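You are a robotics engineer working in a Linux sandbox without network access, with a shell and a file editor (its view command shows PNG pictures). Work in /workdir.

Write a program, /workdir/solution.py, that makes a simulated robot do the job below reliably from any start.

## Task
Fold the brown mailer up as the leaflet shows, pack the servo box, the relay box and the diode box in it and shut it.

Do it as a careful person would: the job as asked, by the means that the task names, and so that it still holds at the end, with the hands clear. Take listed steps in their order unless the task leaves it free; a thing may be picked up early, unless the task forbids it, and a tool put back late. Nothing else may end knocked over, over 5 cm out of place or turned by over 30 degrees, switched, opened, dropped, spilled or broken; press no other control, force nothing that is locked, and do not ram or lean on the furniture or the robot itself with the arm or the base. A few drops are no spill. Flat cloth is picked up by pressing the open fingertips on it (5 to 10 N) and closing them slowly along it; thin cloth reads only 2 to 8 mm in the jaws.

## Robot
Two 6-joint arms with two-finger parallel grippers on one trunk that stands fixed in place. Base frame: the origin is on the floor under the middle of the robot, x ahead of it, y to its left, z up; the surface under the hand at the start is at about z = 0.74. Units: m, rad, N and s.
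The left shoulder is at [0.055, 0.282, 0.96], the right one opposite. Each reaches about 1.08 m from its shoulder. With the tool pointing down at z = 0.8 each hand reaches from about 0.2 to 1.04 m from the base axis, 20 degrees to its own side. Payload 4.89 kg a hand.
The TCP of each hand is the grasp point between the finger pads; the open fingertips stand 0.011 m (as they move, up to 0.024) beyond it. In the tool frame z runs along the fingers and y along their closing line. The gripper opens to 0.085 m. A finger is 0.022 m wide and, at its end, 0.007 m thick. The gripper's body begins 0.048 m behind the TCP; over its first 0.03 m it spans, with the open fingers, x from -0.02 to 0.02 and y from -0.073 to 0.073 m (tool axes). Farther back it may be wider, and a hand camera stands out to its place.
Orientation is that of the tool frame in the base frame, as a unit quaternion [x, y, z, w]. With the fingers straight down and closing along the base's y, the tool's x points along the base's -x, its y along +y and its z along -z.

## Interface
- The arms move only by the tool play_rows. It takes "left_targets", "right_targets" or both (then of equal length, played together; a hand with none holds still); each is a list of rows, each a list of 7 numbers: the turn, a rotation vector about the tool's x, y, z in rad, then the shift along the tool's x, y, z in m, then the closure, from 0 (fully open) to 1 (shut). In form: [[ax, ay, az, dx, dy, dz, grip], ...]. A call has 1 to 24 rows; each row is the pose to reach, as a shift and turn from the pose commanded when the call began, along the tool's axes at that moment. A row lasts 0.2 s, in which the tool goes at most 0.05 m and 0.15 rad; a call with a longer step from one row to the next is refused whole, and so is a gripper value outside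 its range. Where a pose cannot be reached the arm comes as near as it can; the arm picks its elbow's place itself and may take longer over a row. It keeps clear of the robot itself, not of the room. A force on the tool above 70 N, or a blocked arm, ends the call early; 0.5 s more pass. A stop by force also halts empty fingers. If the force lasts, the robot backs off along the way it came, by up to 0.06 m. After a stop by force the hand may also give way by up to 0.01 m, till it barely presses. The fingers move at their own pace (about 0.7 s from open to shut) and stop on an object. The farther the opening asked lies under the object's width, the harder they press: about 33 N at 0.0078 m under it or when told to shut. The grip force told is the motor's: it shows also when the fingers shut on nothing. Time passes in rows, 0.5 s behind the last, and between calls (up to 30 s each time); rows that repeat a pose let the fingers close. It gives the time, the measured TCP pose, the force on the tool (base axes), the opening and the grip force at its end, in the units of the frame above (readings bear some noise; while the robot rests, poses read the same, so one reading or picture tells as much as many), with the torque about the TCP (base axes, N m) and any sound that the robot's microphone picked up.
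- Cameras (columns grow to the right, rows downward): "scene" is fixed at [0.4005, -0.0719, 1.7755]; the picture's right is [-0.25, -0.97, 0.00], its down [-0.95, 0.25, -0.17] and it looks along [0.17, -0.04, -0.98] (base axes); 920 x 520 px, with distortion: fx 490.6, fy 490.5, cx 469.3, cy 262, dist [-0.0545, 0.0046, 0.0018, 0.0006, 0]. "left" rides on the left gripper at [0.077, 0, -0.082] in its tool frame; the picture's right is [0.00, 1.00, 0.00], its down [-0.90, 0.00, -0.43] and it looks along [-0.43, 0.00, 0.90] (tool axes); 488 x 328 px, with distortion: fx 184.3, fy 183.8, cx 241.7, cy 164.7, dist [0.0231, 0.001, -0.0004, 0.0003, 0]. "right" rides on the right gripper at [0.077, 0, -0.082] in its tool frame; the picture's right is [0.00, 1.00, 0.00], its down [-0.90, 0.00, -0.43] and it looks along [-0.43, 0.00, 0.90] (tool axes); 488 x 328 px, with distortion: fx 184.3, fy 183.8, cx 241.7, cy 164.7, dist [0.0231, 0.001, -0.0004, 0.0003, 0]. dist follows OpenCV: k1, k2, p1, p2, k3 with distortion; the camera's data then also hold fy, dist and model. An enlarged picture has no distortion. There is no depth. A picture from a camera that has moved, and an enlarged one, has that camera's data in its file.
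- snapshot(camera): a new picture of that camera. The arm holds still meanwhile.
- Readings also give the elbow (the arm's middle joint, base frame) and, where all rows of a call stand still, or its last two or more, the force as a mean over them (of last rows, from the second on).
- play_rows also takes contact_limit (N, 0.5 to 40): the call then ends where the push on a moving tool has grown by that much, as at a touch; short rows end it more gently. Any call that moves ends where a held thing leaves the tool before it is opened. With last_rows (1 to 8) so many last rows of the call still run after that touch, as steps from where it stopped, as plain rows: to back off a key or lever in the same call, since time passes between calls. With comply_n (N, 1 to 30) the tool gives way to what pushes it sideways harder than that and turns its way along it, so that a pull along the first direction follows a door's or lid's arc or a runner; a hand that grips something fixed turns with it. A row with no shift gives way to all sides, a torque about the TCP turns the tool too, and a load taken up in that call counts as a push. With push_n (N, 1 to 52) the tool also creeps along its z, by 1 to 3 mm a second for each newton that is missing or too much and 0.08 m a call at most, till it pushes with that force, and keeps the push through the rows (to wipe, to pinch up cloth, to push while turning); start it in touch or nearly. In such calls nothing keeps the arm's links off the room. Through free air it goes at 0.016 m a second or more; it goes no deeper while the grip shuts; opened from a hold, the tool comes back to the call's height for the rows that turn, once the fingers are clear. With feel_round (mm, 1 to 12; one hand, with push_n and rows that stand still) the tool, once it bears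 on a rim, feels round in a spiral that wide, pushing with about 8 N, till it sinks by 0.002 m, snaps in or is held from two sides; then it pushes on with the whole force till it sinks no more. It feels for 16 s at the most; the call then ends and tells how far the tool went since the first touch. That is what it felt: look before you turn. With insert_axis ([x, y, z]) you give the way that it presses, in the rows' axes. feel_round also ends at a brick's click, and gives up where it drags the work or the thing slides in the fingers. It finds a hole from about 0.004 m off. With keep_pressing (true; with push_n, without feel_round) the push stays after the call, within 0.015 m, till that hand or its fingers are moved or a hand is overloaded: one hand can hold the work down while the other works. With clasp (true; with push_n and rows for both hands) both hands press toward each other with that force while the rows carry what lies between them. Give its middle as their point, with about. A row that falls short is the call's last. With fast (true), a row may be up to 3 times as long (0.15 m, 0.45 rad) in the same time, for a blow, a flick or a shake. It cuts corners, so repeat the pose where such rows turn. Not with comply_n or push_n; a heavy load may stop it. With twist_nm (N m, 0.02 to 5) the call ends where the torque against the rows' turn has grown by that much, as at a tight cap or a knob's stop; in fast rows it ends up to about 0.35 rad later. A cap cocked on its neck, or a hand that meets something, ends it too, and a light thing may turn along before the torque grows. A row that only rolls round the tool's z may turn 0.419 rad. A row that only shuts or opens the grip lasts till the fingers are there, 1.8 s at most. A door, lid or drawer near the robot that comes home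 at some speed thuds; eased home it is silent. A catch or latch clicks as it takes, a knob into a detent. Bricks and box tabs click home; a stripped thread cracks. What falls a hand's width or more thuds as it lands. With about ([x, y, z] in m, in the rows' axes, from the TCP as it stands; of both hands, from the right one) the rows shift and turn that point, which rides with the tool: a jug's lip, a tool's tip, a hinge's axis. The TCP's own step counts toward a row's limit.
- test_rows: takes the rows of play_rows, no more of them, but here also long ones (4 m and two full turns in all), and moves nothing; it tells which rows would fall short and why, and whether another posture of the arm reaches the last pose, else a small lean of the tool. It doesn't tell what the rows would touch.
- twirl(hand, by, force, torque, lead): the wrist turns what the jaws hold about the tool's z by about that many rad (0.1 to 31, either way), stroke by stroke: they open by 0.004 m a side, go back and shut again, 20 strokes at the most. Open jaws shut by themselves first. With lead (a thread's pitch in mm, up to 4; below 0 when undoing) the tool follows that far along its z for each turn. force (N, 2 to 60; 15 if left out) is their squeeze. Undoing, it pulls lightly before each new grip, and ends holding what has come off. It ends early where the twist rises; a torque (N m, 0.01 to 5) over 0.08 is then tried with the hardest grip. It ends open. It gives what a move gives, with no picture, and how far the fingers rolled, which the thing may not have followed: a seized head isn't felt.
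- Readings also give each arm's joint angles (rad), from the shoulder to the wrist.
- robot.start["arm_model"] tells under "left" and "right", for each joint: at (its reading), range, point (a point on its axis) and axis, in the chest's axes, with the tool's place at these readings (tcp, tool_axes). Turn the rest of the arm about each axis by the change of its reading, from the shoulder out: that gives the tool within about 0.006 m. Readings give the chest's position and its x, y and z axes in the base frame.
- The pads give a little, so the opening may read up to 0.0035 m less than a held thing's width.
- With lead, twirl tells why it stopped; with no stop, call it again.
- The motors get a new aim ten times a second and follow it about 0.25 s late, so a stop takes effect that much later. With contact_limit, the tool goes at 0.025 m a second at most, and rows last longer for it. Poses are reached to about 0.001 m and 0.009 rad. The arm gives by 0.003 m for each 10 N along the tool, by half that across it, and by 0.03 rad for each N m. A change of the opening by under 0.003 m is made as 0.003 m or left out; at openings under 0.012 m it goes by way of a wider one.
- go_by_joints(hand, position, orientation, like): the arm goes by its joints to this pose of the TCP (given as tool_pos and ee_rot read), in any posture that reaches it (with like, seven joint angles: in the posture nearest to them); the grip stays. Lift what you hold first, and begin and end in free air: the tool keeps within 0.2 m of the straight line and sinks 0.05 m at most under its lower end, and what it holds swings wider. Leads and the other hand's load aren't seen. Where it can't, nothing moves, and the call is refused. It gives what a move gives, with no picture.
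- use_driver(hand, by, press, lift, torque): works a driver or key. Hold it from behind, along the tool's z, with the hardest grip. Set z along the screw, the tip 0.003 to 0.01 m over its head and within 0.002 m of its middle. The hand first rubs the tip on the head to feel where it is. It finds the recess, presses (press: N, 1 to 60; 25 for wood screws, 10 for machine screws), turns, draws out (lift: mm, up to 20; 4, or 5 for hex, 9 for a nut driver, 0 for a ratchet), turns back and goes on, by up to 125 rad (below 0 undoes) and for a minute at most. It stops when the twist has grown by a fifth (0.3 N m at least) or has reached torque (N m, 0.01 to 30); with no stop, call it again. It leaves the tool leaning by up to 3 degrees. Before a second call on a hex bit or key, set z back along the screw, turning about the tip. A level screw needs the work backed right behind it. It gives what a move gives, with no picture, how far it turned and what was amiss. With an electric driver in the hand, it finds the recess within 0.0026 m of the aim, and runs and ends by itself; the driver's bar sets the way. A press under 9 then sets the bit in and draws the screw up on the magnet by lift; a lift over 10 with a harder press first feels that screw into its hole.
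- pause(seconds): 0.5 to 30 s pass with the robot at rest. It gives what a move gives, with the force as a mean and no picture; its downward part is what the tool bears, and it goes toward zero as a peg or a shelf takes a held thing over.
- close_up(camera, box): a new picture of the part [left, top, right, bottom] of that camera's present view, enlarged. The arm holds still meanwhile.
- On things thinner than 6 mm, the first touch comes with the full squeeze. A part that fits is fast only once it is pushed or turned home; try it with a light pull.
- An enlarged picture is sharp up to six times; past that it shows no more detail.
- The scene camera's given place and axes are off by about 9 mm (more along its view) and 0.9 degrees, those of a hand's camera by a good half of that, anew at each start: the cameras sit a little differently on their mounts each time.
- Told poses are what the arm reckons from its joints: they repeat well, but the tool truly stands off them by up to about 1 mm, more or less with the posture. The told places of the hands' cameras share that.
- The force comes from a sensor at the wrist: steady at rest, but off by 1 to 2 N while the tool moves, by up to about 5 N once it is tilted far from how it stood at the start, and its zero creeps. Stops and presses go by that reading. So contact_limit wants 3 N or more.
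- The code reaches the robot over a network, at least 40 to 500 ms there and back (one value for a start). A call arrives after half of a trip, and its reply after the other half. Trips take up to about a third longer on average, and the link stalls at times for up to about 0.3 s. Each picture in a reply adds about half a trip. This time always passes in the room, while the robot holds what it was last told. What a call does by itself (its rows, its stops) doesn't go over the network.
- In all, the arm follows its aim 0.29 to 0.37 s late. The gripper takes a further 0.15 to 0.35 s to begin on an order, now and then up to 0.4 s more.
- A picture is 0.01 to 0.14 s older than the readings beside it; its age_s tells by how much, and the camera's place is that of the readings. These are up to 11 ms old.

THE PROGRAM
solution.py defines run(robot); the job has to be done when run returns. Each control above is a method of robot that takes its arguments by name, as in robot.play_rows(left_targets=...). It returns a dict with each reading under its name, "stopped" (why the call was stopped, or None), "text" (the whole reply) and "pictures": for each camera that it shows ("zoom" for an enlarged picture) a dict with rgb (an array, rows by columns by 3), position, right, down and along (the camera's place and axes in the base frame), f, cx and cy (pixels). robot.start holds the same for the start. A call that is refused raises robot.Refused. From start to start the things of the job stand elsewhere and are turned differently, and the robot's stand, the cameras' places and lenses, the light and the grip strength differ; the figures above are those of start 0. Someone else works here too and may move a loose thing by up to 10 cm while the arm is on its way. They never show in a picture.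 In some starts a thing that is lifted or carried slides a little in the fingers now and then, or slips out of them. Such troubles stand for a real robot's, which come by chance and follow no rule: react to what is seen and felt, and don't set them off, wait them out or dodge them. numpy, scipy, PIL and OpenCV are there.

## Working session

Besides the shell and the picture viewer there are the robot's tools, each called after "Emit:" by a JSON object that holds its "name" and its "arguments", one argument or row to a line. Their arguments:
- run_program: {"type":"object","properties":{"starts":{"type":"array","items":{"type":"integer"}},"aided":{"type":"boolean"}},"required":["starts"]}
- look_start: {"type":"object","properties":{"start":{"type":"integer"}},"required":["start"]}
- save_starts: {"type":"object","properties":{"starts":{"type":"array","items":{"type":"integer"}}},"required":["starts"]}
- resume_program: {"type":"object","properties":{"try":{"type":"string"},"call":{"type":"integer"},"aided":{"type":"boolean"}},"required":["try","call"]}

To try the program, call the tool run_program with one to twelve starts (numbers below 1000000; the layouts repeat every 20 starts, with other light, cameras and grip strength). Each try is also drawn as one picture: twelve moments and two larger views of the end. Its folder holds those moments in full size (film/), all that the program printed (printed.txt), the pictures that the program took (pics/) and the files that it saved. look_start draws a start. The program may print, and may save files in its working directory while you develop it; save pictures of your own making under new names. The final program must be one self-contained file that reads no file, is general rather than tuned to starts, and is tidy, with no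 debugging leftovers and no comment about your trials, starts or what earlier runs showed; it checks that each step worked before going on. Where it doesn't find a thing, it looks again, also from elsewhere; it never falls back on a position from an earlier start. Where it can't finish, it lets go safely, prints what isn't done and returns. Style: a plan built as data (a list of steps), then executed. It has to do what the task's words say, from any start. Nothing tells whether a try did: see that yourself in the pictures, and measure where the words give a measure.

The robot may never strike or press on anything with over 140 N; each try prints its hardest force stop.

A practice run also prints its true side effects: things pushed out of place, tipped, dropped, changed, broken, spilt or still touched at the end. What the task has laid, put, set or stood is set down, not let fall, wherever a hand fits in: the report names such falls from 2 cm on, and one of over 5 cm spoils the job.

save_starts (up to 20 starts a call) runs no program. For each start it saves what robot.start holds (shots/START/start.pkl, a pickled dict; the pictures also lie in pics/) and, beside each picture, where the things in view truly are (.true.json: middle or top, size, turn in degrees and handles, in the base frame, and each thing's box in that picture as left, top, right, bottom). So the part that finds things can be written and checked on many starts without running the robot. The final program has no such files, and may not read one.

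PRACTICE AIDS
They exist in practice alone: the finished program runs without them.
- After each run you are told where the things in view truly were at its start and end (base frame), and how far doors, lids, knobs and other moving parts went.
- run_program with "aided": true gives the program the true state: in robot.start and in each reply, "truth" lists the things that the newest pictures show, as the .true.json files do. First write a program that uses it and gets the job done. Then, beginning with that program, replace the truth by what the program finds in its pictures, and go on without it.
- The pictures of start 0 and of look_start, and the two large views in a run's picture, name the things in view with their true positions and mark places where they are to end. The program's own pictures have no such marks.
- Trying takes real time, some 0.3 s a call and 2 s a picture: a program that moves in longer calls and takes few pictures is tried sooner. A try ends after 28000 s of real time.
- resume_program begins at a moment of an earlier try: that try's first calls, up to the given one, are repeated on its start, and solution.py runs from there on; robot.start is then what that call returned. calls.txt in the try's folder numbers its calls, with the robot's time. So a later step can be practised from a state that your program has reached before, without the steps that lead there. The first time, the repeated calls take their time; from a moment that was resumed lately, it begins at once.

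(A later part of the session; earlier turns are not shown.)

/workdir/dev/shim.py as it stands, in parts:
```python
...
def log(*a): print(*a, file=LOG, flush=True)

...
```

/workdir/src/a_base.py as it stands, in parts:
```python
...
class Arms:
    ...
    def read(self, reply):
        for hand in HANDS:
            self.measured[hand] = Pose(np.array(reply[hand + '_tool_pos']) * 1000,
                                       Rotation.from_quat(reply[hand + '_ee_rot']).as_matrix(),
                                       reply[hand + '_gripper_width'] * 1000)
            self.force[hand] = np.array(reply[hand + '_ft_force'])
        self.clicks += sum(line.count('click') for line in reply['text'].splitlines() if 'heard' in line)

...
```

Emit:
{"name": "run_program", "arguments": {
  "starts": [0,12,4,17,5],
  "aided": true
}}

```text
start 0: the program ran to its end; ended at 835 s after 483 calls; force stops 1, the hardest at 70 N; side effects: none; picture: runs/041_start0/film.png
truly, at the start (base frame, m): brown mailer middle [0.5, 0.003, 0.741], turned 60.0 degrees; servo box middle [0.686, 0.195, 0.75], turned -132.0 degrees; brown mailer inside top [0.496, 0.005, 0.743], turned 60.0 degrees; relay box middle [0.629, -0.172, 0.75], turned -85.0 degrees; diode box middle [0.833, -0.203, 0.75], turned -136.0 degrees; brown mailer right inner wall middle [0.592, 0.16, 0.741], turned to 0.0 degrees (shut 90.0, open 0.0); brown mailer right wall top middle [0.576, 0.132, 0.741], turned to 0.0 degrees (shut 90.0, open 0.0); brown mailer right outer wall middle [0.559, 0.104, 0.741], turned to -0.0 degrees (shut 90.0, open 0.0); brown mailer right back ear middle [0.484, 0.138, 0.741], turned to 0.0 degrees (shut 90.0, open 0.0); brown mailer right lid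 wing middle [0.407, 0.171, 0.741], turned to 0.0 degrees (shut 90.0, open 0.0); brown mailer right front ear middle [0.625, 0.055, 0.741], turned to -0.0 degrees (shut 90.0, open 0.0); brown mailer back wall middle [0.428, 0.045, 0.741], turned to -0.0 degrees (shut 90.0, open 0.0); mailer leaflet middle [0.902, 0.082, 0.873], turned -80.0 degrees; brown mailer lid middle [0.358, 0.086, 0.741], turned to -0.0 degrees (shut 90.0, open 0.0); brown mailer front wall middle [0.571, -0.039, 0.741], turned to 0.0 degrees (shut 90.0, open 0.0); brown mailer left front ear middle [0.515, -0.132, 0.741], turned to -0.0 degrees (shut 90.0, open 0.0)
truly, at the end (base frame, m): brown mailer middle [0.471, -0.003, 0.741], turned -89.0 degrees; brown mailer left wall top middle [0.469, 0.082, 0.8], turned to 82.6 degrees (shut 90.0, open 0.0); brown mailer right wall top middle [0.472, -0.088, 0.8], turned to 80.9 degrees (shut 90.0, open 0.0); brown mailer left outer wall middle [0.469, 0.085, 0.771], turned to 89.6 degrees (shut 90.0, open 0.0); brown mailer right outer wall middle [0.472, -0.092, 0.771], turned to 89.6 degrees (shut 90.0, open 0.0); brown mailer left lid wing middle [0.47, 0.072, 0.776], turned to 94.0 degrees (shut 90.0, open 0.0); brown mailer left inner wall middle [0.469, 0.078, 0.772], turned to 96.7 degrees (shut 90.0, open 0.0); brown mailer right lid wing middle [0.473, -0.078, 0.776], turned to 94.9 degrees (shut 90.0, open 0.0); brown mailer right inner wall middle [0.472, -0.084, 0.772], turned to 98.3 degrees (shut 90.0, open 0.0); brown mailer lid middle [0.471, -0.003, 0.798], turned to 91.3 degrees (shut 90.0, open 0.0); brown mailer tuck flap middle [0.419, -0.004, 0.77], turned to 88.2 degrees (shut 90.0, open 0.0); brown mailer front wall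 middle [0.416, -0.004, 0.77], turned to 89.6 degrees (shut 90.0, open 0.0); brown mailer back wall middle [0.524, -0.002, 0.771], turned to 90.8 degrees (shut 90.0, open 0.0)
truly, parts that move: brown mailer right inner wall turns from 90 (shut) to 0 (open) degrees: 0 at the start, -1.6 to 103.8 on the way, 98.3 at the end; brown mailer right wall top turns from 90 (shut) to 0 (open) degrees: 0 at the start, -1.1 to 98.1 on the way, 80.9 at the end; brown mailer right outer wall turns from 90 (shut) to 0 (open) degrees: -0 at the start, -0.4 to 90.4 on the way, 89.6 at the end; brown mailer right back ear turns from 90 (shut) to 0 (open) degrees: 0 at the start, -59.1 to 162.9 on the way, 89.5 at the end; brown mailer right lid wing turns from 90 (shut) to 0 (open) degrees: 0 at the start, 0 to 172 on the way, 94.9 at the end; brown mailer right front ear turns from 90 (shut) to 0 (open) degrees: -0 at the start, -71.2 to 165.1 on the way, 90 at the end; brown mailer back wall turns from 90 (shut) to 0 (open) degrees: -0 at the start, -0 to 158.4 on the way, 90.8 at the end; brown mailer lid turns from 90 (shut) to 0 (open) degrees: -0 at the start, -22.8 to 91.3 on the way, 91.3 at the end
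Trouble in "move the mailer to the work place": stopped in row 3 (left hand): the force on the tool passed its limit at 70 N (the readings are from after the stop); the commanded pose is now the measured one
ALL DONE
move the mailer to the work place x3; roll the left side wall in x2; roll the right side wall in x2 t 835
(470.8,-3.4,-88.9) FW=90 BW=91 LID=91 TF=88 LFE=90 LBE=90 LOW=90 LWT=83 LIW=97 LLW=94 RFE=90 RBE=86 ROW=90 RWT=81 RIW=98 RLW=95

start 12: the program ran to its end; ended at 699 s after 412 calls; force stops 0; side effects: none; picture: runs/041_start12/film.png
truly, at the start (base frame, m): brown mailer middle [0.661, -0.079, 0.741], turned 45.0 degrees; servo box middle [0.858, 0.205, 0.75], turned -126.0 degrees; brown mailer inside top [0.658, -0.076, 0.743], turned 45.0 degrees; relay box middle [0.579, -0.308, 0.75], turned -28.0 degrees; diode box middle [0.87, -0.124, 0.75], turned -80.0 degrees; brown mailer left inner wall middle [0.532, -0.207, 0.741], turned to 0.0 degrees (shut 90.0, open 0.0); brown mailer left front ear middle [0.641, -0.214, 0.741], turned to -0.0 degrees (shut 90.0, open 0.0); brown mailer left wall top middle [0.554, -0.184, 0.741], turned to 0.0 degrees (shut 90.0, open 0.0); brown mailer left outer wall middle [0.577, -0.162, 0.741], turned to -0.0 degrees (shut 90.0, open 0.0); brown mailer tuck flap middle [0.491, 0.093, 0.741], turned to -0.0 degrees (shut 90.0, open 0.0); brown mailer right lid wing middle [0.616, 0.107, 0.741], turned to 0.0 degrees (shut 90.0, open 0.0); brown mailer lid middle [0.546, 0.038, 0.741], turned to -0.0 degrees (shut 90.0, open 0.0); brown mailer right back ear middle [0.681, 0.055, 0.741], turned to 0.0 degrees (shut 90.0, open 0.0); brown mailer back wall middle [0.603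, -0.02, 0.741], turned to -0.0 degrees (shut 90.0, open 0.0); brown mailer left lid wing middle [0.475, -0.03, 0.741], turned to 0.0 degrees (shut 90.0, open 0.0); brown mailer left back ear middle [0.527, -0.097, 0.741], turned to 0.0 degrees (shut 90.0, open 0.0)
truly, at the end (base frame, m): brown mailer middle [0.521, -0.01, 0.741], turned -88.0 degrees; brown mailer left wall top middle [0.518, 0.075, 0.8], turned to 80.5 degrees (shut 90.0, open 0.0); brown mailer right wall top middle [0.523, -0.095, 0.8], turned to 80.4 degrees (shut 90.0, open 0.0); brown mailer left outer wall middle [0.518, 0.078, 0.771], turned to 89.6 degrees (shut 90.0, open 0.0); brown mailer left lid wing middle [0.52, 0.066, 0.777], turned to 92.0 degrees (shut 90.0, open 0.0); brown mailer right outer wall middle [0.523, -0.099, 0.771], turned to 89.6 degrees (shut 90.0, open 0.0); brown mailer left inner wall middle [0.519, 0.071, 0.772], turned to 98.7 degrees (shut 90.0, open 0.0); brown mailer right lid wing middle [0.524, -0.086, 0.777], turned to 92.9 degrees (shut 90.0, open 0.0); brown mailer right inner wall middle [0.523, -0.092, 0.772], turned to 98.8 degrees (shut 90.0, open 0.0); brown mailer lid middle [0.522, -0.01, 0.798], turned to 90.7 degrees (shut 90.0, open 0.0); brown mailer tuck flap middle [0.47, -0.012, 0.772], turned to 88.8 degrees (shut 90.0, open 0.0); brown mailer front wall middle [0.467, -0.012, 0.77], turned to 89.7 degrees (shut 90.0, open 0.0); brown mailer back wall middle [0.575, -0.009, 0.771], turned to 90.5 degrees (shut 90.0, open 0.0)
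truly, parts that move: brown mailer left inner wall turns from 90 (shut) to 0 (open) degrees: 0 at the start, -0.7 to 108.1 on the way, 98.7 at the end; brown mailer left front ear turns from 90 (shut) to 0 (open) degrees: -0 at the start, -64.6 to 164.6 on the way, 89.5 at the end; brown mailer left wall top turns from 90 (shut) to 0 (open) degrees: 0 at the start, -1.2 to 98 on the way, 80.5 at the end; brown mailer left outer wall turns from 90 (shut) to 0 (open) degrees: -0 at the start, -2.1 to 90.4 on the way, 89.6 at the end; brown mailer tuck flap turns from 90 (shut) to 0 (open) degrees: -0 at the start, -0 to 109.2 on the way, 88.8 at the end; brown mailer right lid wing turns from 90 (shut) to 0 (open) degrees: 0 at the start, 0 to 172 on the way, 92.9 at the end; brown mailer lid turns from 90 (shut) to 0 (open) degrees: -0 at the start, -23.1 to 90.8 on the way, 90.7 at the end; brown mailer right back ear turns from 90 (shut) to 0 (open) degrees: 0 at the start, -41.5 to 161.9 on the way, 89.5 at the end
ALL DONE
move the mailer to the work place x2 t 699
(521.0,-10.6,-88.2) FW=90 BW=90 LID=91 TF=89 LFE=90 LBE=90 LOW=90 LWT=80 LIW=99 LLW=92 RFE=90 RBE=86 ROW=90 RWT=80 RIW=99 RLW=93

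start 4: the program ran to its end; ended at 910 s after 534 calls; force stops 0; side effects: none; picture: runs/041_start4/film.png
truly, at the start (base frame, m): brown mailer middle [0.562, -0.049, 0.741], turned 23.0 degrees; servo box middle [0.677, 0.185, 0.75], turned -2.0 degrees; brown mailer inside top [0.56, -0.046, 0.743], turned 23.0 degrees; relay box middle [0.778, -0.175, 0.75], turned -82.0 degrees; diode box middle [0.825, -0.001, 0.75], turned 13.0 degrees; brown mailer left front ear middle [0.494, -0.167, 0.741], turned to -0.0 degrees (shut 90.0, open 0.0); brown mailer front wall middle [0.594, -0.125, 0.741], turned to 0.0 degrees (shut 90.0, open 0.0); brown mailer left outer wall middle [0.454, -0.095, 0.741], turned to -0.0 degrees (shut 90.0, open 0.0); brown mailer right front ear middle [0.694, -0.082, 0.741], turned to -0.0 degrees (shut 90.0, open 0.0); brown mailer left wall top middle [0.424, -0.107, 0.741], turned to 0.0 degrees (shut 90.0, open 0.0); brown mailer left inner wall middle [0.395, -0.12, 0.741], turned to 0.0 degrees (shut 90.0, open 0.0); brown mailer right lid wing middle [0.588, 0.141, 0.741], turned to 0.0 degrees (shut 90.0, open 0.0); brown mailer right outer wall middle [0.67, -0.004, 0.741], turned to -0.0 degrees (shut 90.0, open 0.0); brown mailer left back ear middle [0.43, -0.016, 0.741], turned to 0.0 degrees (shut 90.0, open 0.0); brown mailer right back ear middle [0.63, 0.068, 0.741], turned to 0.0 degrees (shut 90.0, open 0.0); brown mailer back wall middle [0.53, 0.027, 0.741], turned to -0.0 degrees (shut 90.0, open 0.0)
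truly, at the end (base frame, m): brown mailer middle [0.519, -0.004, 0.741], turned -88.0 degrees; brown mailer left wall top middle [0.517, 0.081, 0.8], turned to 80.7 degrees (shut 90.0, open 0.0); brown mailer right wall top middle [0.522, -0.089, 0.8], turned to 80.3 degrees (shut 90.0, open 0.0); brown mailer left outer wall middle [0.517, 0.085, 0.771], turned to 89.6 degrees (shut 90.0, open 0.0); brown mailer left lid wing middle [0.517, 0.072, 0.778], turned to 92.1 degrees (shut 90.0, open 0.0); brown mailer right outer wall middle [0.522, -0.092, 0.771], turned to 89.6 degrees (shut 90.0, open 0.0); brown mailer left inner wall middle [0.517, 0.078, 0.772], turned to 98.5 degrees (shut 90.0, open 0.0); brown mailer right lid wing middle [0.522, -0.079, 0.778], turned to 94.7 degrees (shut 90.0, open 0.0); brown mailer right inner wall middle [0.521, -0.085, 0.772], turned to 98.9 degrees (shut 90.0, open 0.0); brown mailer lid middle [0.52, -0.004, 0.799], turned to 89.8 degrees (shut 90.0, open 0.0); brown mailer tuck flap middle [0.468, -0.005, 0.773], turned to 89.8 degrees (shut 90.0, open 0.0); brown mailer front wall middle [0.465, -0.005, 0.77], turned to 89.5 degrees (shut 90.0, open 0.0); brown mailer back wall middle [0.573, -0.002, 0.771], turned to 90.8 degrees (shut 90.0, open 0.0)
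truly, parts that move: brown mailer left front ear turns from 90 (shut) to 0 (open) degrees: -0 at the start, -69.6 to 164.8 on the way, 89.5 at the end; brown mailer front wall turns from 90 (shut) to 0 (open) degrees: 0 at the start, 0 to 161.2 on the way, 89.5 at the end; brown mailer left outer wall turns from 90 (shut) to 0 (open) degrees: -0 at the start, -2.4 to 90.4 on the way, 89.6 at the end; brown mailer right front ear turns from 90 (shut) to 0 (open) degrees: -0 at the start, -69.6 to 165.4 on the way, 90 at the end; brown mailer left wall top turns from 90 (shut) to 0 (open) degrees: 0 at the start, -1.2 to 98.1 on the way, 80.7 at the end; brown mailer left inner wall turns from 90 (shut) to 0 (open) degrees: 0 at the start, -1.6 to 108.4 on the way, 98.5 at the end; brown mailer right lid wing turns from 90 (shut) to 0 (open) degrees: 0 at the start, -0.2 to 172 on the way, 94.7 at the end; brown mailer right outer wall turns from 90 (shut) to 0 (open) degrees: -0 at the start, -0 to 90.4 on the way, 89.6 at the end
ALL DONE
move the mailer to the work place x2; roll the left side wall in x4; roll the right side wall in x2 t 910
(519.2,-4.4,-88.4) FW=90 BW=91 LID=90 TF=90 LFE=90 LBE=90 LOW=90 LWT=81 LIW=99 LLW=92 RFE=90 RBE=86 ROW=90 RWT=80 RIW=99 RLW=95

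start 17: the program ran to its end; ended at 788 s after 437 calls; force stops 0; side effects: none; picture: runs/041_start17/film.png
truly, at the start (base frame, m): brown mailer middle [0.791, 0.049, 0.741], turned 115.0 degrees; servo box middle [0.564, 0.207, 0.75], turned 29.0 degrees; brown mailer inside top [0.787, 0.047, 0.743], turned 115.0 degrees; relay box middle [0.651, -0.286, 0.75], turned 154.0 degrees; diode box middle [0.75, -0.349, 0.752], turned -112.0 degrees; brown mailer left lid wing middle [0.682, -0.109, 0.741], turned to 0.0 degrees (shut 90.0, open 0.0); brown mailer tuck flap middle [0.571, -0.052, 0.741], turned to -0.0 degrees (shut 90.0, open 0.0); brown mailer right lid wing middle [0.6, 0.069, 0.741], turned to 0.0 degrees (shut 90.0, open 0.0); brown mailer right back ear middle [0.671, 0.113, 0.741], turned to 0.0 degrees (shut 90.0, open 0.0); brown mailer lid middle [0.641, -0.02, 0.741], turned to -0.0 degrees (shut 90.0, open 0.0); brown mailer left back ear middle [0.762, -0.084, 0.741], turned to 0.0 degrees (shut 90.0, open 0.0); brown mailer right inner wall middle [0.715, 0.214, 0.741], turned to 0.0 degrees (shut 90.0, open 0.0); brown mailer right wall top middle [0.728, 0.185, 0.741], turned to 0.0 degrees (shut 90.0, open 0.0); brown mailer right outer wall middle [0.741, 0.156, 0.741], turned to -0.0 degrees (shut 90.0, open 0.0); brown mailer back wall middle [0.715, 0.014, 0.741], turned to -0.0 degrees (shut 90.0, open 0.0); brown mailer left inner wall middle [0.867, -0.116, 0.741], turned to 0.0 degrees (shut 90.0, open 0.0)
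truly, at the end (base frame, m): brown mailer middle [0.514, -0.003, 0.741], turned -89.0 degrees; brown mailer left wall top middle [0.512, 0.082, 0.8], turned to 81.5 degrees (shut 90.0, open 0.0); brown mailer right wall top middle [0.517, -0.088, 0.8], turned to 80.6 degrees (shut 90.0, open 0.0); brown mailer left outer wall middle [0.512, 0.085, 0.771], turned to 89.6 degrees (shut 90.0, open 0.0); brown mailer right outer wall middle [0.517, -0.092, 0.771], turned to 89.6 degrees (shut 90.0, open 0.0); brown mailer left lid wing middle [0.513, 0.072, 0.777], turned to 94.8 degrees (shut 90.0, open 0.0); brown mailer left inner wall middle [0.512, 0.078, 0.772], turned to 97.7 degrees (shut 90.0, open 0.0); brown mailer right lid wing middle [0.517, -0.079, 0.777], turned to 92.9 degrees (shut 90.0, open 0.0); brown mailer right inner wall middle [0.516, -0.085, 0.772], turned to 98.6 degrees (shut 90.0, open 0.0); brown mailer lid middle [0.515, -0.003, 0.798], turned to 91.1 degrees (shut 90.0, open 0.0); brown mailer tuck flap middle [0.463, -0.004, 0.771], turned to 88.4 degrees (shut 90.0, open 0.0); brown mailer front wall middle [0.46, -0.005, 0.77], turned to 89.6 degrees (shut 90.0, open 0.0); brown mailer back wall middle [0.568, -0.002, 0.771], turned to 90.8 degrees (shut 90.0, open 0.0)
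truly, parts that move: brown mailer left lid wing turns from 90 (shut) to 0 (open) degrees: 0 at the start, 0 to 172 on the way, 94.8 at the end; brown mailer tuck flap turns from 90 (shut) to 0 (open) degrees: -0 at the start, -0 to 110.3 on the way, 88.4 at the end; brown mailer right lid wing turns from 90 (shut) to 0 (open) degrees: 0 at the start, 0 to 172 on the way, 92.9 at the end; brown mailer right back ear turns from 90 (shut) to 0 (open) degrees: 0 at the start, -61.2 to 163.4 on the way, 89.5 at the end; brown mailer lid turns from 90 (shut) to 0 (open) degrees: -0 at the start, -23.4 to 91.1 on the way, 91.1 at the end; brown mailer left back ear turns from 90 (shut) to 0 (open) degrees: 0 at the start, -61.2 to 161.3 on the way, 89.5 at the end; brown mailer right inner wall turns from 90 (shut) to 0 (open) degrees: 0 at the start, -0.1 to 100.6 on the way, 98.6 at the end; brown mailer right wall top turns from 90 (shut) to 0 (open) degrees: 0 at the start, -1.1 to 98.1 on the way, 80.6 at the end
ALL DONE
move the mailer to the work place x2; roll the left side wall in x2 t 788
(514.2,-3.8,-88.5) FW=90 BW=91 LID=91 TF=88 LFE=90 LBE=90 LOW=90 LWT=82 LIW=98 LLW=95 RFE=90 RBE=90 ROW=90 RWT=80 RIW=99 RLW=93

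start 5: the program ran to its end; ended at 769 s after 509 calls; force stops 0; side effects: none; picture: runs/041_start5/film.png
truly, at the start (base frame, m): brown mailer middle [0.454, -0.036, 0.741], turned -72.0 degrees; servo box middle [0.531, 0.243, 0.75], turned -17.0 degrees; brown mailer inside top [0.458, -0.035, 0.743], turned -72.0 degrees; relay box middle [0.56, -0.257, 0.75], turned 99.0 degrees; diode box middle [0.744, -0.198, 0.75], turned -33.0 degrees; mailer leaflet middle [0.895, 0.071, 0.873], turned -94.0 degrees; brown mailer left lid wing middle [0.582, 0.107, 0.741], turned to 0.0 degrees (shut 90.0, open 0.0); brown mailer tuck flap middle [0.685, 0.037, 0.741], turned to -0.0 degrees (shut 90.0, open 0.0); brown mailer lid middle [0.611, 0.014, 0.741], turned to -0.0 degrees (shut 90.0, open 0.0); brown mailer left back ear middle [0.499, 0.092, 0.741], turned to 0.0 degrees (shut 90.0, open 0.0); brown mailer right inner wall middle [0.509, -0.209, 0.741], turned to 0.0 degrees (shut 90.0, open 0.0); switch carton middle [0.975, -0.368, 0.8], turned -90.0 degrees; brown mailer right wall top middle [0.5, -0.179, 0.741], turned to 0.0 degrees (shut 90.0, open 0.0); magnet carton middle [0.977, -0.45, 0.8], turned -88.0 degrees; brown mailer back wall middle [0.533, -0.011, 0.741], turned to -0.0 degrees (shut 90.0, open 0.0); resistor carton middle [0.977, -0.286, 0.8], turned -92.0 degrees
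truly, at the end (base frame, m): brown mailer left wall top middle [0.465, 0.083, 0.8], turned to 82.9 degrees (shut 90.0, open 0.0); brown mailer right wall top middle [0.467, -0.087, 0.8], turned to 82.4 degrees (shut 90.0, open 0.0); brown mailer left outer wall middle [0.465, 0.086, 0.771], turned to 89.6 degrees (shut 90.0, open 0.0); brown mailer right outer wall middle [0.467, -0.091, 0.771], turned to 89.6 degrees (shut 90.0, open 0.0); brown mailer right lid wing middle [0.467, -0.079, 0.777], turned to 89.4 degrees (shut 90.0, open 0.0); brown mailer left lid wing middle [0.466, 0.073, 0.777], turned to 94.0 degrees (shut 90.0, open 0.0); brown mailer left inner wall middle [0.465, 0.079, 0.772], turned to 96.4 degrees (shut 90.0, open 0.0); brown mailer right inner wall middle [0.467, -0.084, 0.772], turned to 96.9 degrees (shut 90.0, open 0.0); brown mailer lid middle [0.467, -0.002, 0.799], turned to 90.2 degrees (shut 90.0, open 0.0); brown mailer tuck flap middle [0.415, -0.003, 0.772], turned to 89.3 degrees (shut 90.0, open 0.0); brown mailer front wall middle [0.412, -0.003, 0.77], turned to 89.4 degrees (shut 90.0, open 0.0); brown mailer back wall middle [0.52, -0.002, 0.771], turned to 90.7 degrees (shut 90.0, open 0.0)
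truly, parts that move: brown mailer left lid wing turns from 90 (shut) to 0 (open) degrees: 0 at the start, -0.2 to 172 on the way, 94 at the end; brown mailer tuck flap turns from 90 (shut) to 0 (open) degrees: -0 at the start, -0 to 108.5 on the way, 89.3 at the end; brown mailer lid turns from 90 (shut) to 0 (open) degrees: -0 at the start, -23.6 to 90.2 on the way, 90.2 at the end; brown mailer left back ear turns from 90 (shut) to 0 (open) degrees: 0 at the start, -51.9 to 160 on the way, 89.6 at the end; brown mailer right inner wall turns from 90 (shut) to 0 (open) degrees: 0 at the start, 0 to 102.3 on the way, 96.9 at the end; brown mailer right wall top turns from 90 (shut) to 0 (open) degrees: 0 at the start, -1.1 to 98.3 on the way, 82.4 at the end; brown mailer back wall turns from 90 (shut) to 0 (open) degrees: -0 at the start, -0 to 156.4 on the way, 90.7 at the end; brown mailer right front ear turns from 90 (shut) to 0 (open) degrees: -0 at the start, -75.7 to 164.7 on the way, 89.5 at the end
Trouble in "set the servo box aside": stopped in row 1 (right hand): the held thing left the tool; the commanded pose is now the measured one
ALL DONE
set the servo box aside x2; roll the left side wall in x4 t 769
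(466.0,-2.4,-89.5) FW=89 BW=91 LID=90 TF=89 LFE=90 LBE=90 LOW=90 LWT=83 LIW=96 LLW=94 RFE=90 RBE=85 ROW=90 RWT=82 RIW=97 RLW=89
```

```bash
cd /workdir && cat > dev/sec.py <<'E'
import sys,re
# sec.py run words [width]
t=open(f'/workdir/runs/{sys.argv[1]}/log.txt').read()
for p in re.split(r'(?m)^(?=STEP)',t):
    if sys.argv[2] in p.split('\n')[0]:
        for l in p.splitlines():
            l=re.sub(r' +',' ',l).replace('[ ','[').replace(' ]',']')
            if len(sys.argv)>3:
                h=re.search(r"\['.*",l); l=re.sub(r'(F\[[^\]]*\]) [lr] .*',r'\1',l)+(h[0] if h and 'F[' in l else '')
            print(l[:175])
E
python3 dev/sec.py 041_start4 "roll the left" s; for r in 0 12 17 5 4; do echo $r; grep -nE "click|STEP.*roll|TRY [2-9]" runs/041_start$r/log.txt | sed -E 's/ +/ /g; s/(F\[[^]]*\]) [lr] [^]]*\][^]]*\]/\1/' | cut -c1-120; done
```

```text
STEP 20 call 221 t 350 roll the left side wall in
 TRY 1
 222 353 l* [-231.7 -5.6 4.7] w0.0 F[-0.4 -0.1 1.]
 223 359 l* [-162.5 -5.9 95.9] w0.0 F[0.1 -0.9 0.]
 224 360 l* [-149.8 -6.1 105.7] w0.0 F[-0.8 -1. -0.1]
 225 366 l* [-49.2 -5.5 66.5] w0.0 F[-0.5 -1.3 1.5]
 226 370 l* [-77.4 -6.1 28.5] w37.4 F[0.8 -0.9 0.6]
 227 372 l* [-87.1 -5.7 26.3] w19.1 F[0.7 -1.2 1.]
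 228 374 l* [-87.5 -5.1 25.3] w15.2 F[0.6 -0.5 0.8]
 229 375 l* [-85. -5.9 22.8] w10.5 F[-0.4 -1. 0.9]
 230 377 l* [-85.1 -5.4 14.4] w10.5 F[-0.3 -1.6 1.4]
 231 378 l* [-86.6 -6. 24.4] w31.2 F[0.4 -1.1 0.5]
 232 380 l* [-86.9 -5.8 26.7] w19.1 F[0.9 -0.9 0.5]
 233 381 l* [-88.4 -6.2 25.] w15.2 F[0.5 -1.2 1.]
 234 383 l* [-86.3 -5.7 23.3] w10.5 F[0.4 -0.7 1.]
 235 385 l* [-85.8 -5.6 14.6] w10.5 F[0.2 -0.2 1.8]
 236 386 l* [-86.4 -5.4 24.7] w31.6 F[0.7 -1.2 0.8]
 237 388 l* [-86.6 -6.1 26.4] w19.5 F[0.7 -0.9 0.3]
 238 389 l* [-85.9 -5.6 25.5] w15.6 F[0.3 -1.3 0.6]
 239 391 l* [-84.3 -5.8 22.8] w10.5 F[-0.4 -0.6 0.9]
 240 393 l* [-83.5 -6.1 13.8] w10.5 F[0.6 -0.3 1.3]
 241 394 l* [-86.5 -5.5 24.9] w31.6 F[-0.2 -0.7 -0.1]
 242 396 l* [-86.4 -5.4 26.7] w19.5 F[1.1 -0.7 1.1]
 243 398 l* [-89.4 -5.7 24.9] w14.4 F[1.6 -1. 0.4]
 244 400 l* [-87.4 -5.6 23.1] w10.5 F[0.5 -0.7 1.]
 245 401 l* [-87.1 -5.8 13.9] w10.5 F[0. -1.1 1.5]
 246 403 l* [-86.2 -5.6 24.5] w31.6 F[0.4 -0.1 0.5]
 247 404 l* [-86.9 -6. 100.1] w31.6 F[0.1 -0.1 0.5]
 248 406 l* [-164.3 -49.3 170.8] w85.0 F[-1.3 -0.3 -1.2]
 LOOK 251 look (509.0,0.8,-90.3) FW=90 BW=89 LFE=86 LBE?=82 LOW?=14 RFE=86 RBE=87 | err -0.8,0.6,0.3
 TRY 2
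 252 410 l* [-233. -6.9 4.4] w0.0 F[0.1 -0.2 0.9]
 253 416 l* [-162.6 -6.1 96.] w0.0 F[0. -0.8 0.6]
 254 417 l* [-149.3 -6.3 105.4] w0.0 F[-0.6 -0.2 0.4]
 255 422 l* [-48.8 -6.1 65.7] w0.0 F[-0.3 -0.1 1.]
 256 427 l* [-77.5 -6.6 27.7] w37.4 F[0.2 -0.1 1.1]
 257 429 l* [-86.8 -6.4 26.2] w19.1 F[1.1 -0.2 1.1]
 258 431 l* [-87.3 -5.9 24.8] w15.2 F[0.8 -0.3 1.6]
 259 432 l* [-85.3 -5.8 22.1] w10.5 F[0.5 -0.1 1.7]
 260 433 l* [-84.9 -6.4 13.5] w10.5 F[-0.3 -0.1 1.9]
 261 435 l* [-85.8 -6.4 23.7] w31.2 F[0.5 -0.2 0.7]
 262 437 l* [-86.1 -6.3 26.3] w19.1 F[1. -0.8 0.3]
 263 439 l* [-88.1 -6.1 24.8] w15.2 F[0.3 -0.5 1.4]
 264 441 l* [-86.1 -6.2 22.3] w10.5 F[-0.2 -1.4 0.8]
 265 442 l* [-85.2 -6.3 13.3] w10.5 F[0.3 0. 1.9]
 266 444 l* [-86. -6.4 24.] w31.2 F[0.2 -0.8 0.]
 267 446 l* [-85.8 -5.7 26.1] w19.1 F[0.6 -0.9 1.]
 268 447 l* [-85.9 -6.5 24.7] w15.2 F[0.6 -0.5 0.8]
 269 449 l* [-83.7 -6.3 22.2] w10.5 F[0.2 -0.7 1.2]
 270 450 l* [-83.5 -6.3 13.5] w10.5 F[0.5 -0.2 1.6]
 271 452 l* [-86.1 -6.5 23.6] w31.2 F[0.7 -0.1 0.8]
 272 454 l* [-86.4 -6.2 26.2] w19.1 F[1. -0.8 1.5]
 273 455 l* [-89.5 -6.5 25.2] w15.2 F[1.2 -0.7 1.3]
 274 457 l* [-86.9 -6.8 22.2] w10.5 F[-0.4 -0. 1.3]
 275 458 l* [-86.9 -6.3 13.8] w10.5 F[0.1 -0.2 1.2]
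 276 460 l* [-86.1 -6.4 23.8] w31.2 F[0. -0.7 0.]
 277 461 l* [-86.3 -6.3 99.2] w31.2 F[0.3 -0.3 0.1]
 278 463 l* [-164.5 -49.9 170.4] w85.0 F[-0.9 -0.6 -0.9]
 LOOK 281 look (509.0,0.8,-90.0) FW=89 BW=89 LFE=86 LBE?=82 LOW?=90 LWT?=80 RFE=86 RBE=86 | err -0.9,1.0,0.1 LIW+54
 TRY 3
 282 467 l* [-232.9 -5.8 5.] w0.0 F[-0.1 0.2 0.8]
 283 472 l* [-162.5 -6.1 95.6] w0.0 F[-0.6 -0.3 -0.2]
 284 474 l* [-149. -6.5 105.4] w0.0 F[-1.1 -0.3 0.5]
 285 479 l* [-48.6 -6. 65.7] w0.0 F[0.3 -0.9 0.7]
 286 484 l* [-77. -5.8 27.7] w37.8 F[0.3 -0. 0.6]
 287 486 l* [-85.9 -5.7 25.7] w18.7 F[1.1 -0.8 1.5]
 288 488 l* [-87.4 -6.1 24.8] w14.8 F[1.1 -1.2 1.3]
 289 489 l* [-84.6 -6.1 22.2] w10.1 F[-0.7 -1.3 2.1]
 290 490 l* [-85.3 -5.4 13.2] w9.7 F[0.3 -0.3 1.4]
 291 492 l* [-86.2 -5.8 23.8] w30.8 F[0.1 -0.1 0.6]
 292 494 l* [-86.3 -6.1 26.2] w18.7 F[0.8 -0.5 1.3]
 293 495 l* [-87.9 -6.4 24.3] w14.8 F[0.7 -0.2 1.5]
 294 496 l* [-85.6 -6.2 22.5] w9.7 F[-0.2 -0.9 1.6]
 295 498 l* [-85.1 -6.1 13.4] w9.7 F[0.1 -0.1 1.4]
 296 499 l* [-85.8 -6.2 23.5] w30.8 F[0.9 -0.8 0.8]
 297 501 l* [-86.2 -6. 25.9] w18.7 F[0.7 -0.9 1.4]
 298 503 l* [-86.2 -6.2 25.] w14.8 F[0.4 -0.7 1.6]
 299 504 l* [-83.9 -6. 22.1] w9.7 F[0.2 -0.3 1.4]
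 300 506 l* [-83.3 -6.2 13.2] w9.7 F[0.4 -1.2 0.9]
 301 507 l* [-86.2 -6.5 23.2] w31.6 F[0.3 -0.8 0.7]
 302 509 l* [-85.8 -6.3 26.] w18.3 F[1.1 -0.2 1.1]
 303 511 l* [-89.3 -5.9 24.6] w14.4 F[1.1 -0.6 1.7]
 304 512 l* [-86.3 -6.3 22.1] w9.4 F[0.2 -0.2 0.5]
 305 514 l* [-86.6 -6.3 13.] w9.4 F[0.4 -0.7 1.3]
 306 515 l* [-85.9 -6.1 23.7] w31.2 F[0.7 0.1 0.1]
 307 517 l* [-86.2 -6.4 99.5] w31.2 F[0.2 -1.3 -0.1]
 308 519 l* [-164.7 -49.7 170.1] w85.0 F[-1.7 -0.2 -0.7]
 LOOK 311 look (509.0,0.8,-90.0) FW=88 BW=90 LFE=86 LBE?=82 LOW?=90 LWT?=80 RFE=86 RBE=86 | err -0.7,0.5,0.1
 TRY 4
 312 522 l* [-232.9 -6.5 4.8] w0.0 F[-0.3 -0.4 1.1]
 313 528 l* [-162.9 -6.5 96.1] w0.0 F[-1.4 -1.6 -0.1]
 314 530 l* [-149.6 -6.5 105.8] w0.0 F[-1.7 -1.5 1.2]
 315 535 l* [-49. -5.1 65.9] w0.0 F[-0.5 0.3 2.8]
 316 540 l* [-77. -5.7 28.2] w38.2 F[2.5 -1.8 1.7]
 317 542 l* [-84. -5.4 27.7] w21.5 F[6.9 0.3 4.2]
 318 543 l* [-86.4 -5.2 28.4] w14.0 F[3.4 -2.7 9.5]
 319 545 l* [-86.8 -5.4 27.2] w13.7 F[-6.4 -2.3 13.4]['heard: click, click']
 320 547 l* [-86.9 -4.3 20.1] w14.4 F[-9. -1.6 18.5]
 321 548 l* [-86.1 -6. 24.] w31.6 F[0.3 -0.3 1.2]
 322 550 l* [-86.2 -6.1 99.9] w31.6 F[0.1 -0.3 0.6]
 323 552 l* [-164.8 -50.5 169.4] w85.0 F[-1.3 -0.1 -1.1]
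 LOOK 326 look (509.0,0.6,-90.0) FW=88 BW=89 LFE=90 LBE?=82 LOW?=90 LWT=80 RFE=86 RBE=86 | err -1.3,0.5,0.4 LFE-6
0
79: TRY 2
90: TRY 3
226:STEP 20 call 232 t 379 roll the left side wall in
256: TRY 2
263: 269 461 l* [-88. -5.3 25.6] w15.2 F[1.5 0. 0.9] ['heard: click, click']
284:STEP 22 call 293 t 495 roll the right side wall in
314: TRY 2
323: 332 581 r* [86.9 -4.8 19.7] w14.8 F[10.3 -1.2 16.2] ['heard: click, click']
12
82: TRY 2
218:STEP 20 call 223 t 365 roll the left side wall in
228: 232 392 l* [-86.8 -5.6 20. ] w14.5 F[-10.1 -0.6 15.8] ['heard: click, click']
248:STEP 22 call 255 t 423 roll the right side wall in
257: 263 449 r* [86.6 -5.7 27.5] w13.6 F[ 8.7 -1.5 12.6] ['heard: click, click']
17
81: TRY 2
219:STEP 20 call 224 t 383 roll the left side wall in
249: TRY 2
258: 262 469 l* [-88.1 -6.2 22.9] w15.2 F[ 1.1 0.6 -0.2] ['heard: click, click']
280:STEP 22 call 287 t 504 roll the right side wall in
289: 295 532 r* [86.7 -5.3 28.3] w13.6 F[ 8.1 -1.4 12.3] ['heard: click, click']
5
70: TRY 2
229:STEP 20 call 235 t 320 roll the left side wall in
259: TRY 2
288: TRY 3
317: TRY 4
325: 333 500 l* [-86.8 -4.9 25.6] w14.0 F[-9.6 -1.3 9.2] ['heard: click, click']
345:STEP 22 call 356 t 527 roll the right side wall in
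354: 364 552 r* [87.2 -5.4 25.6] w14.0 F[ 7.1 -1.1 8. ] ['heard: click, click']
4
78: TRY 2
214:STEP 20 call 221 t 350 roll the left side wall in
244: TRY 2
273: TRY 3
302: TRY 4
310: 319 545 l* [-86.8 -5.4 27.2] w13.7 F[-6.4 -2.3 13.4] ['heard: click, click']
332:STEP 22 call 343 t 577 roll the right side wall in
362: TRY 2
372: 382 663 r* [87. -5.8 23.9] w14.0 F[10.1 1.2 2.9] ['heard: click, click']
```

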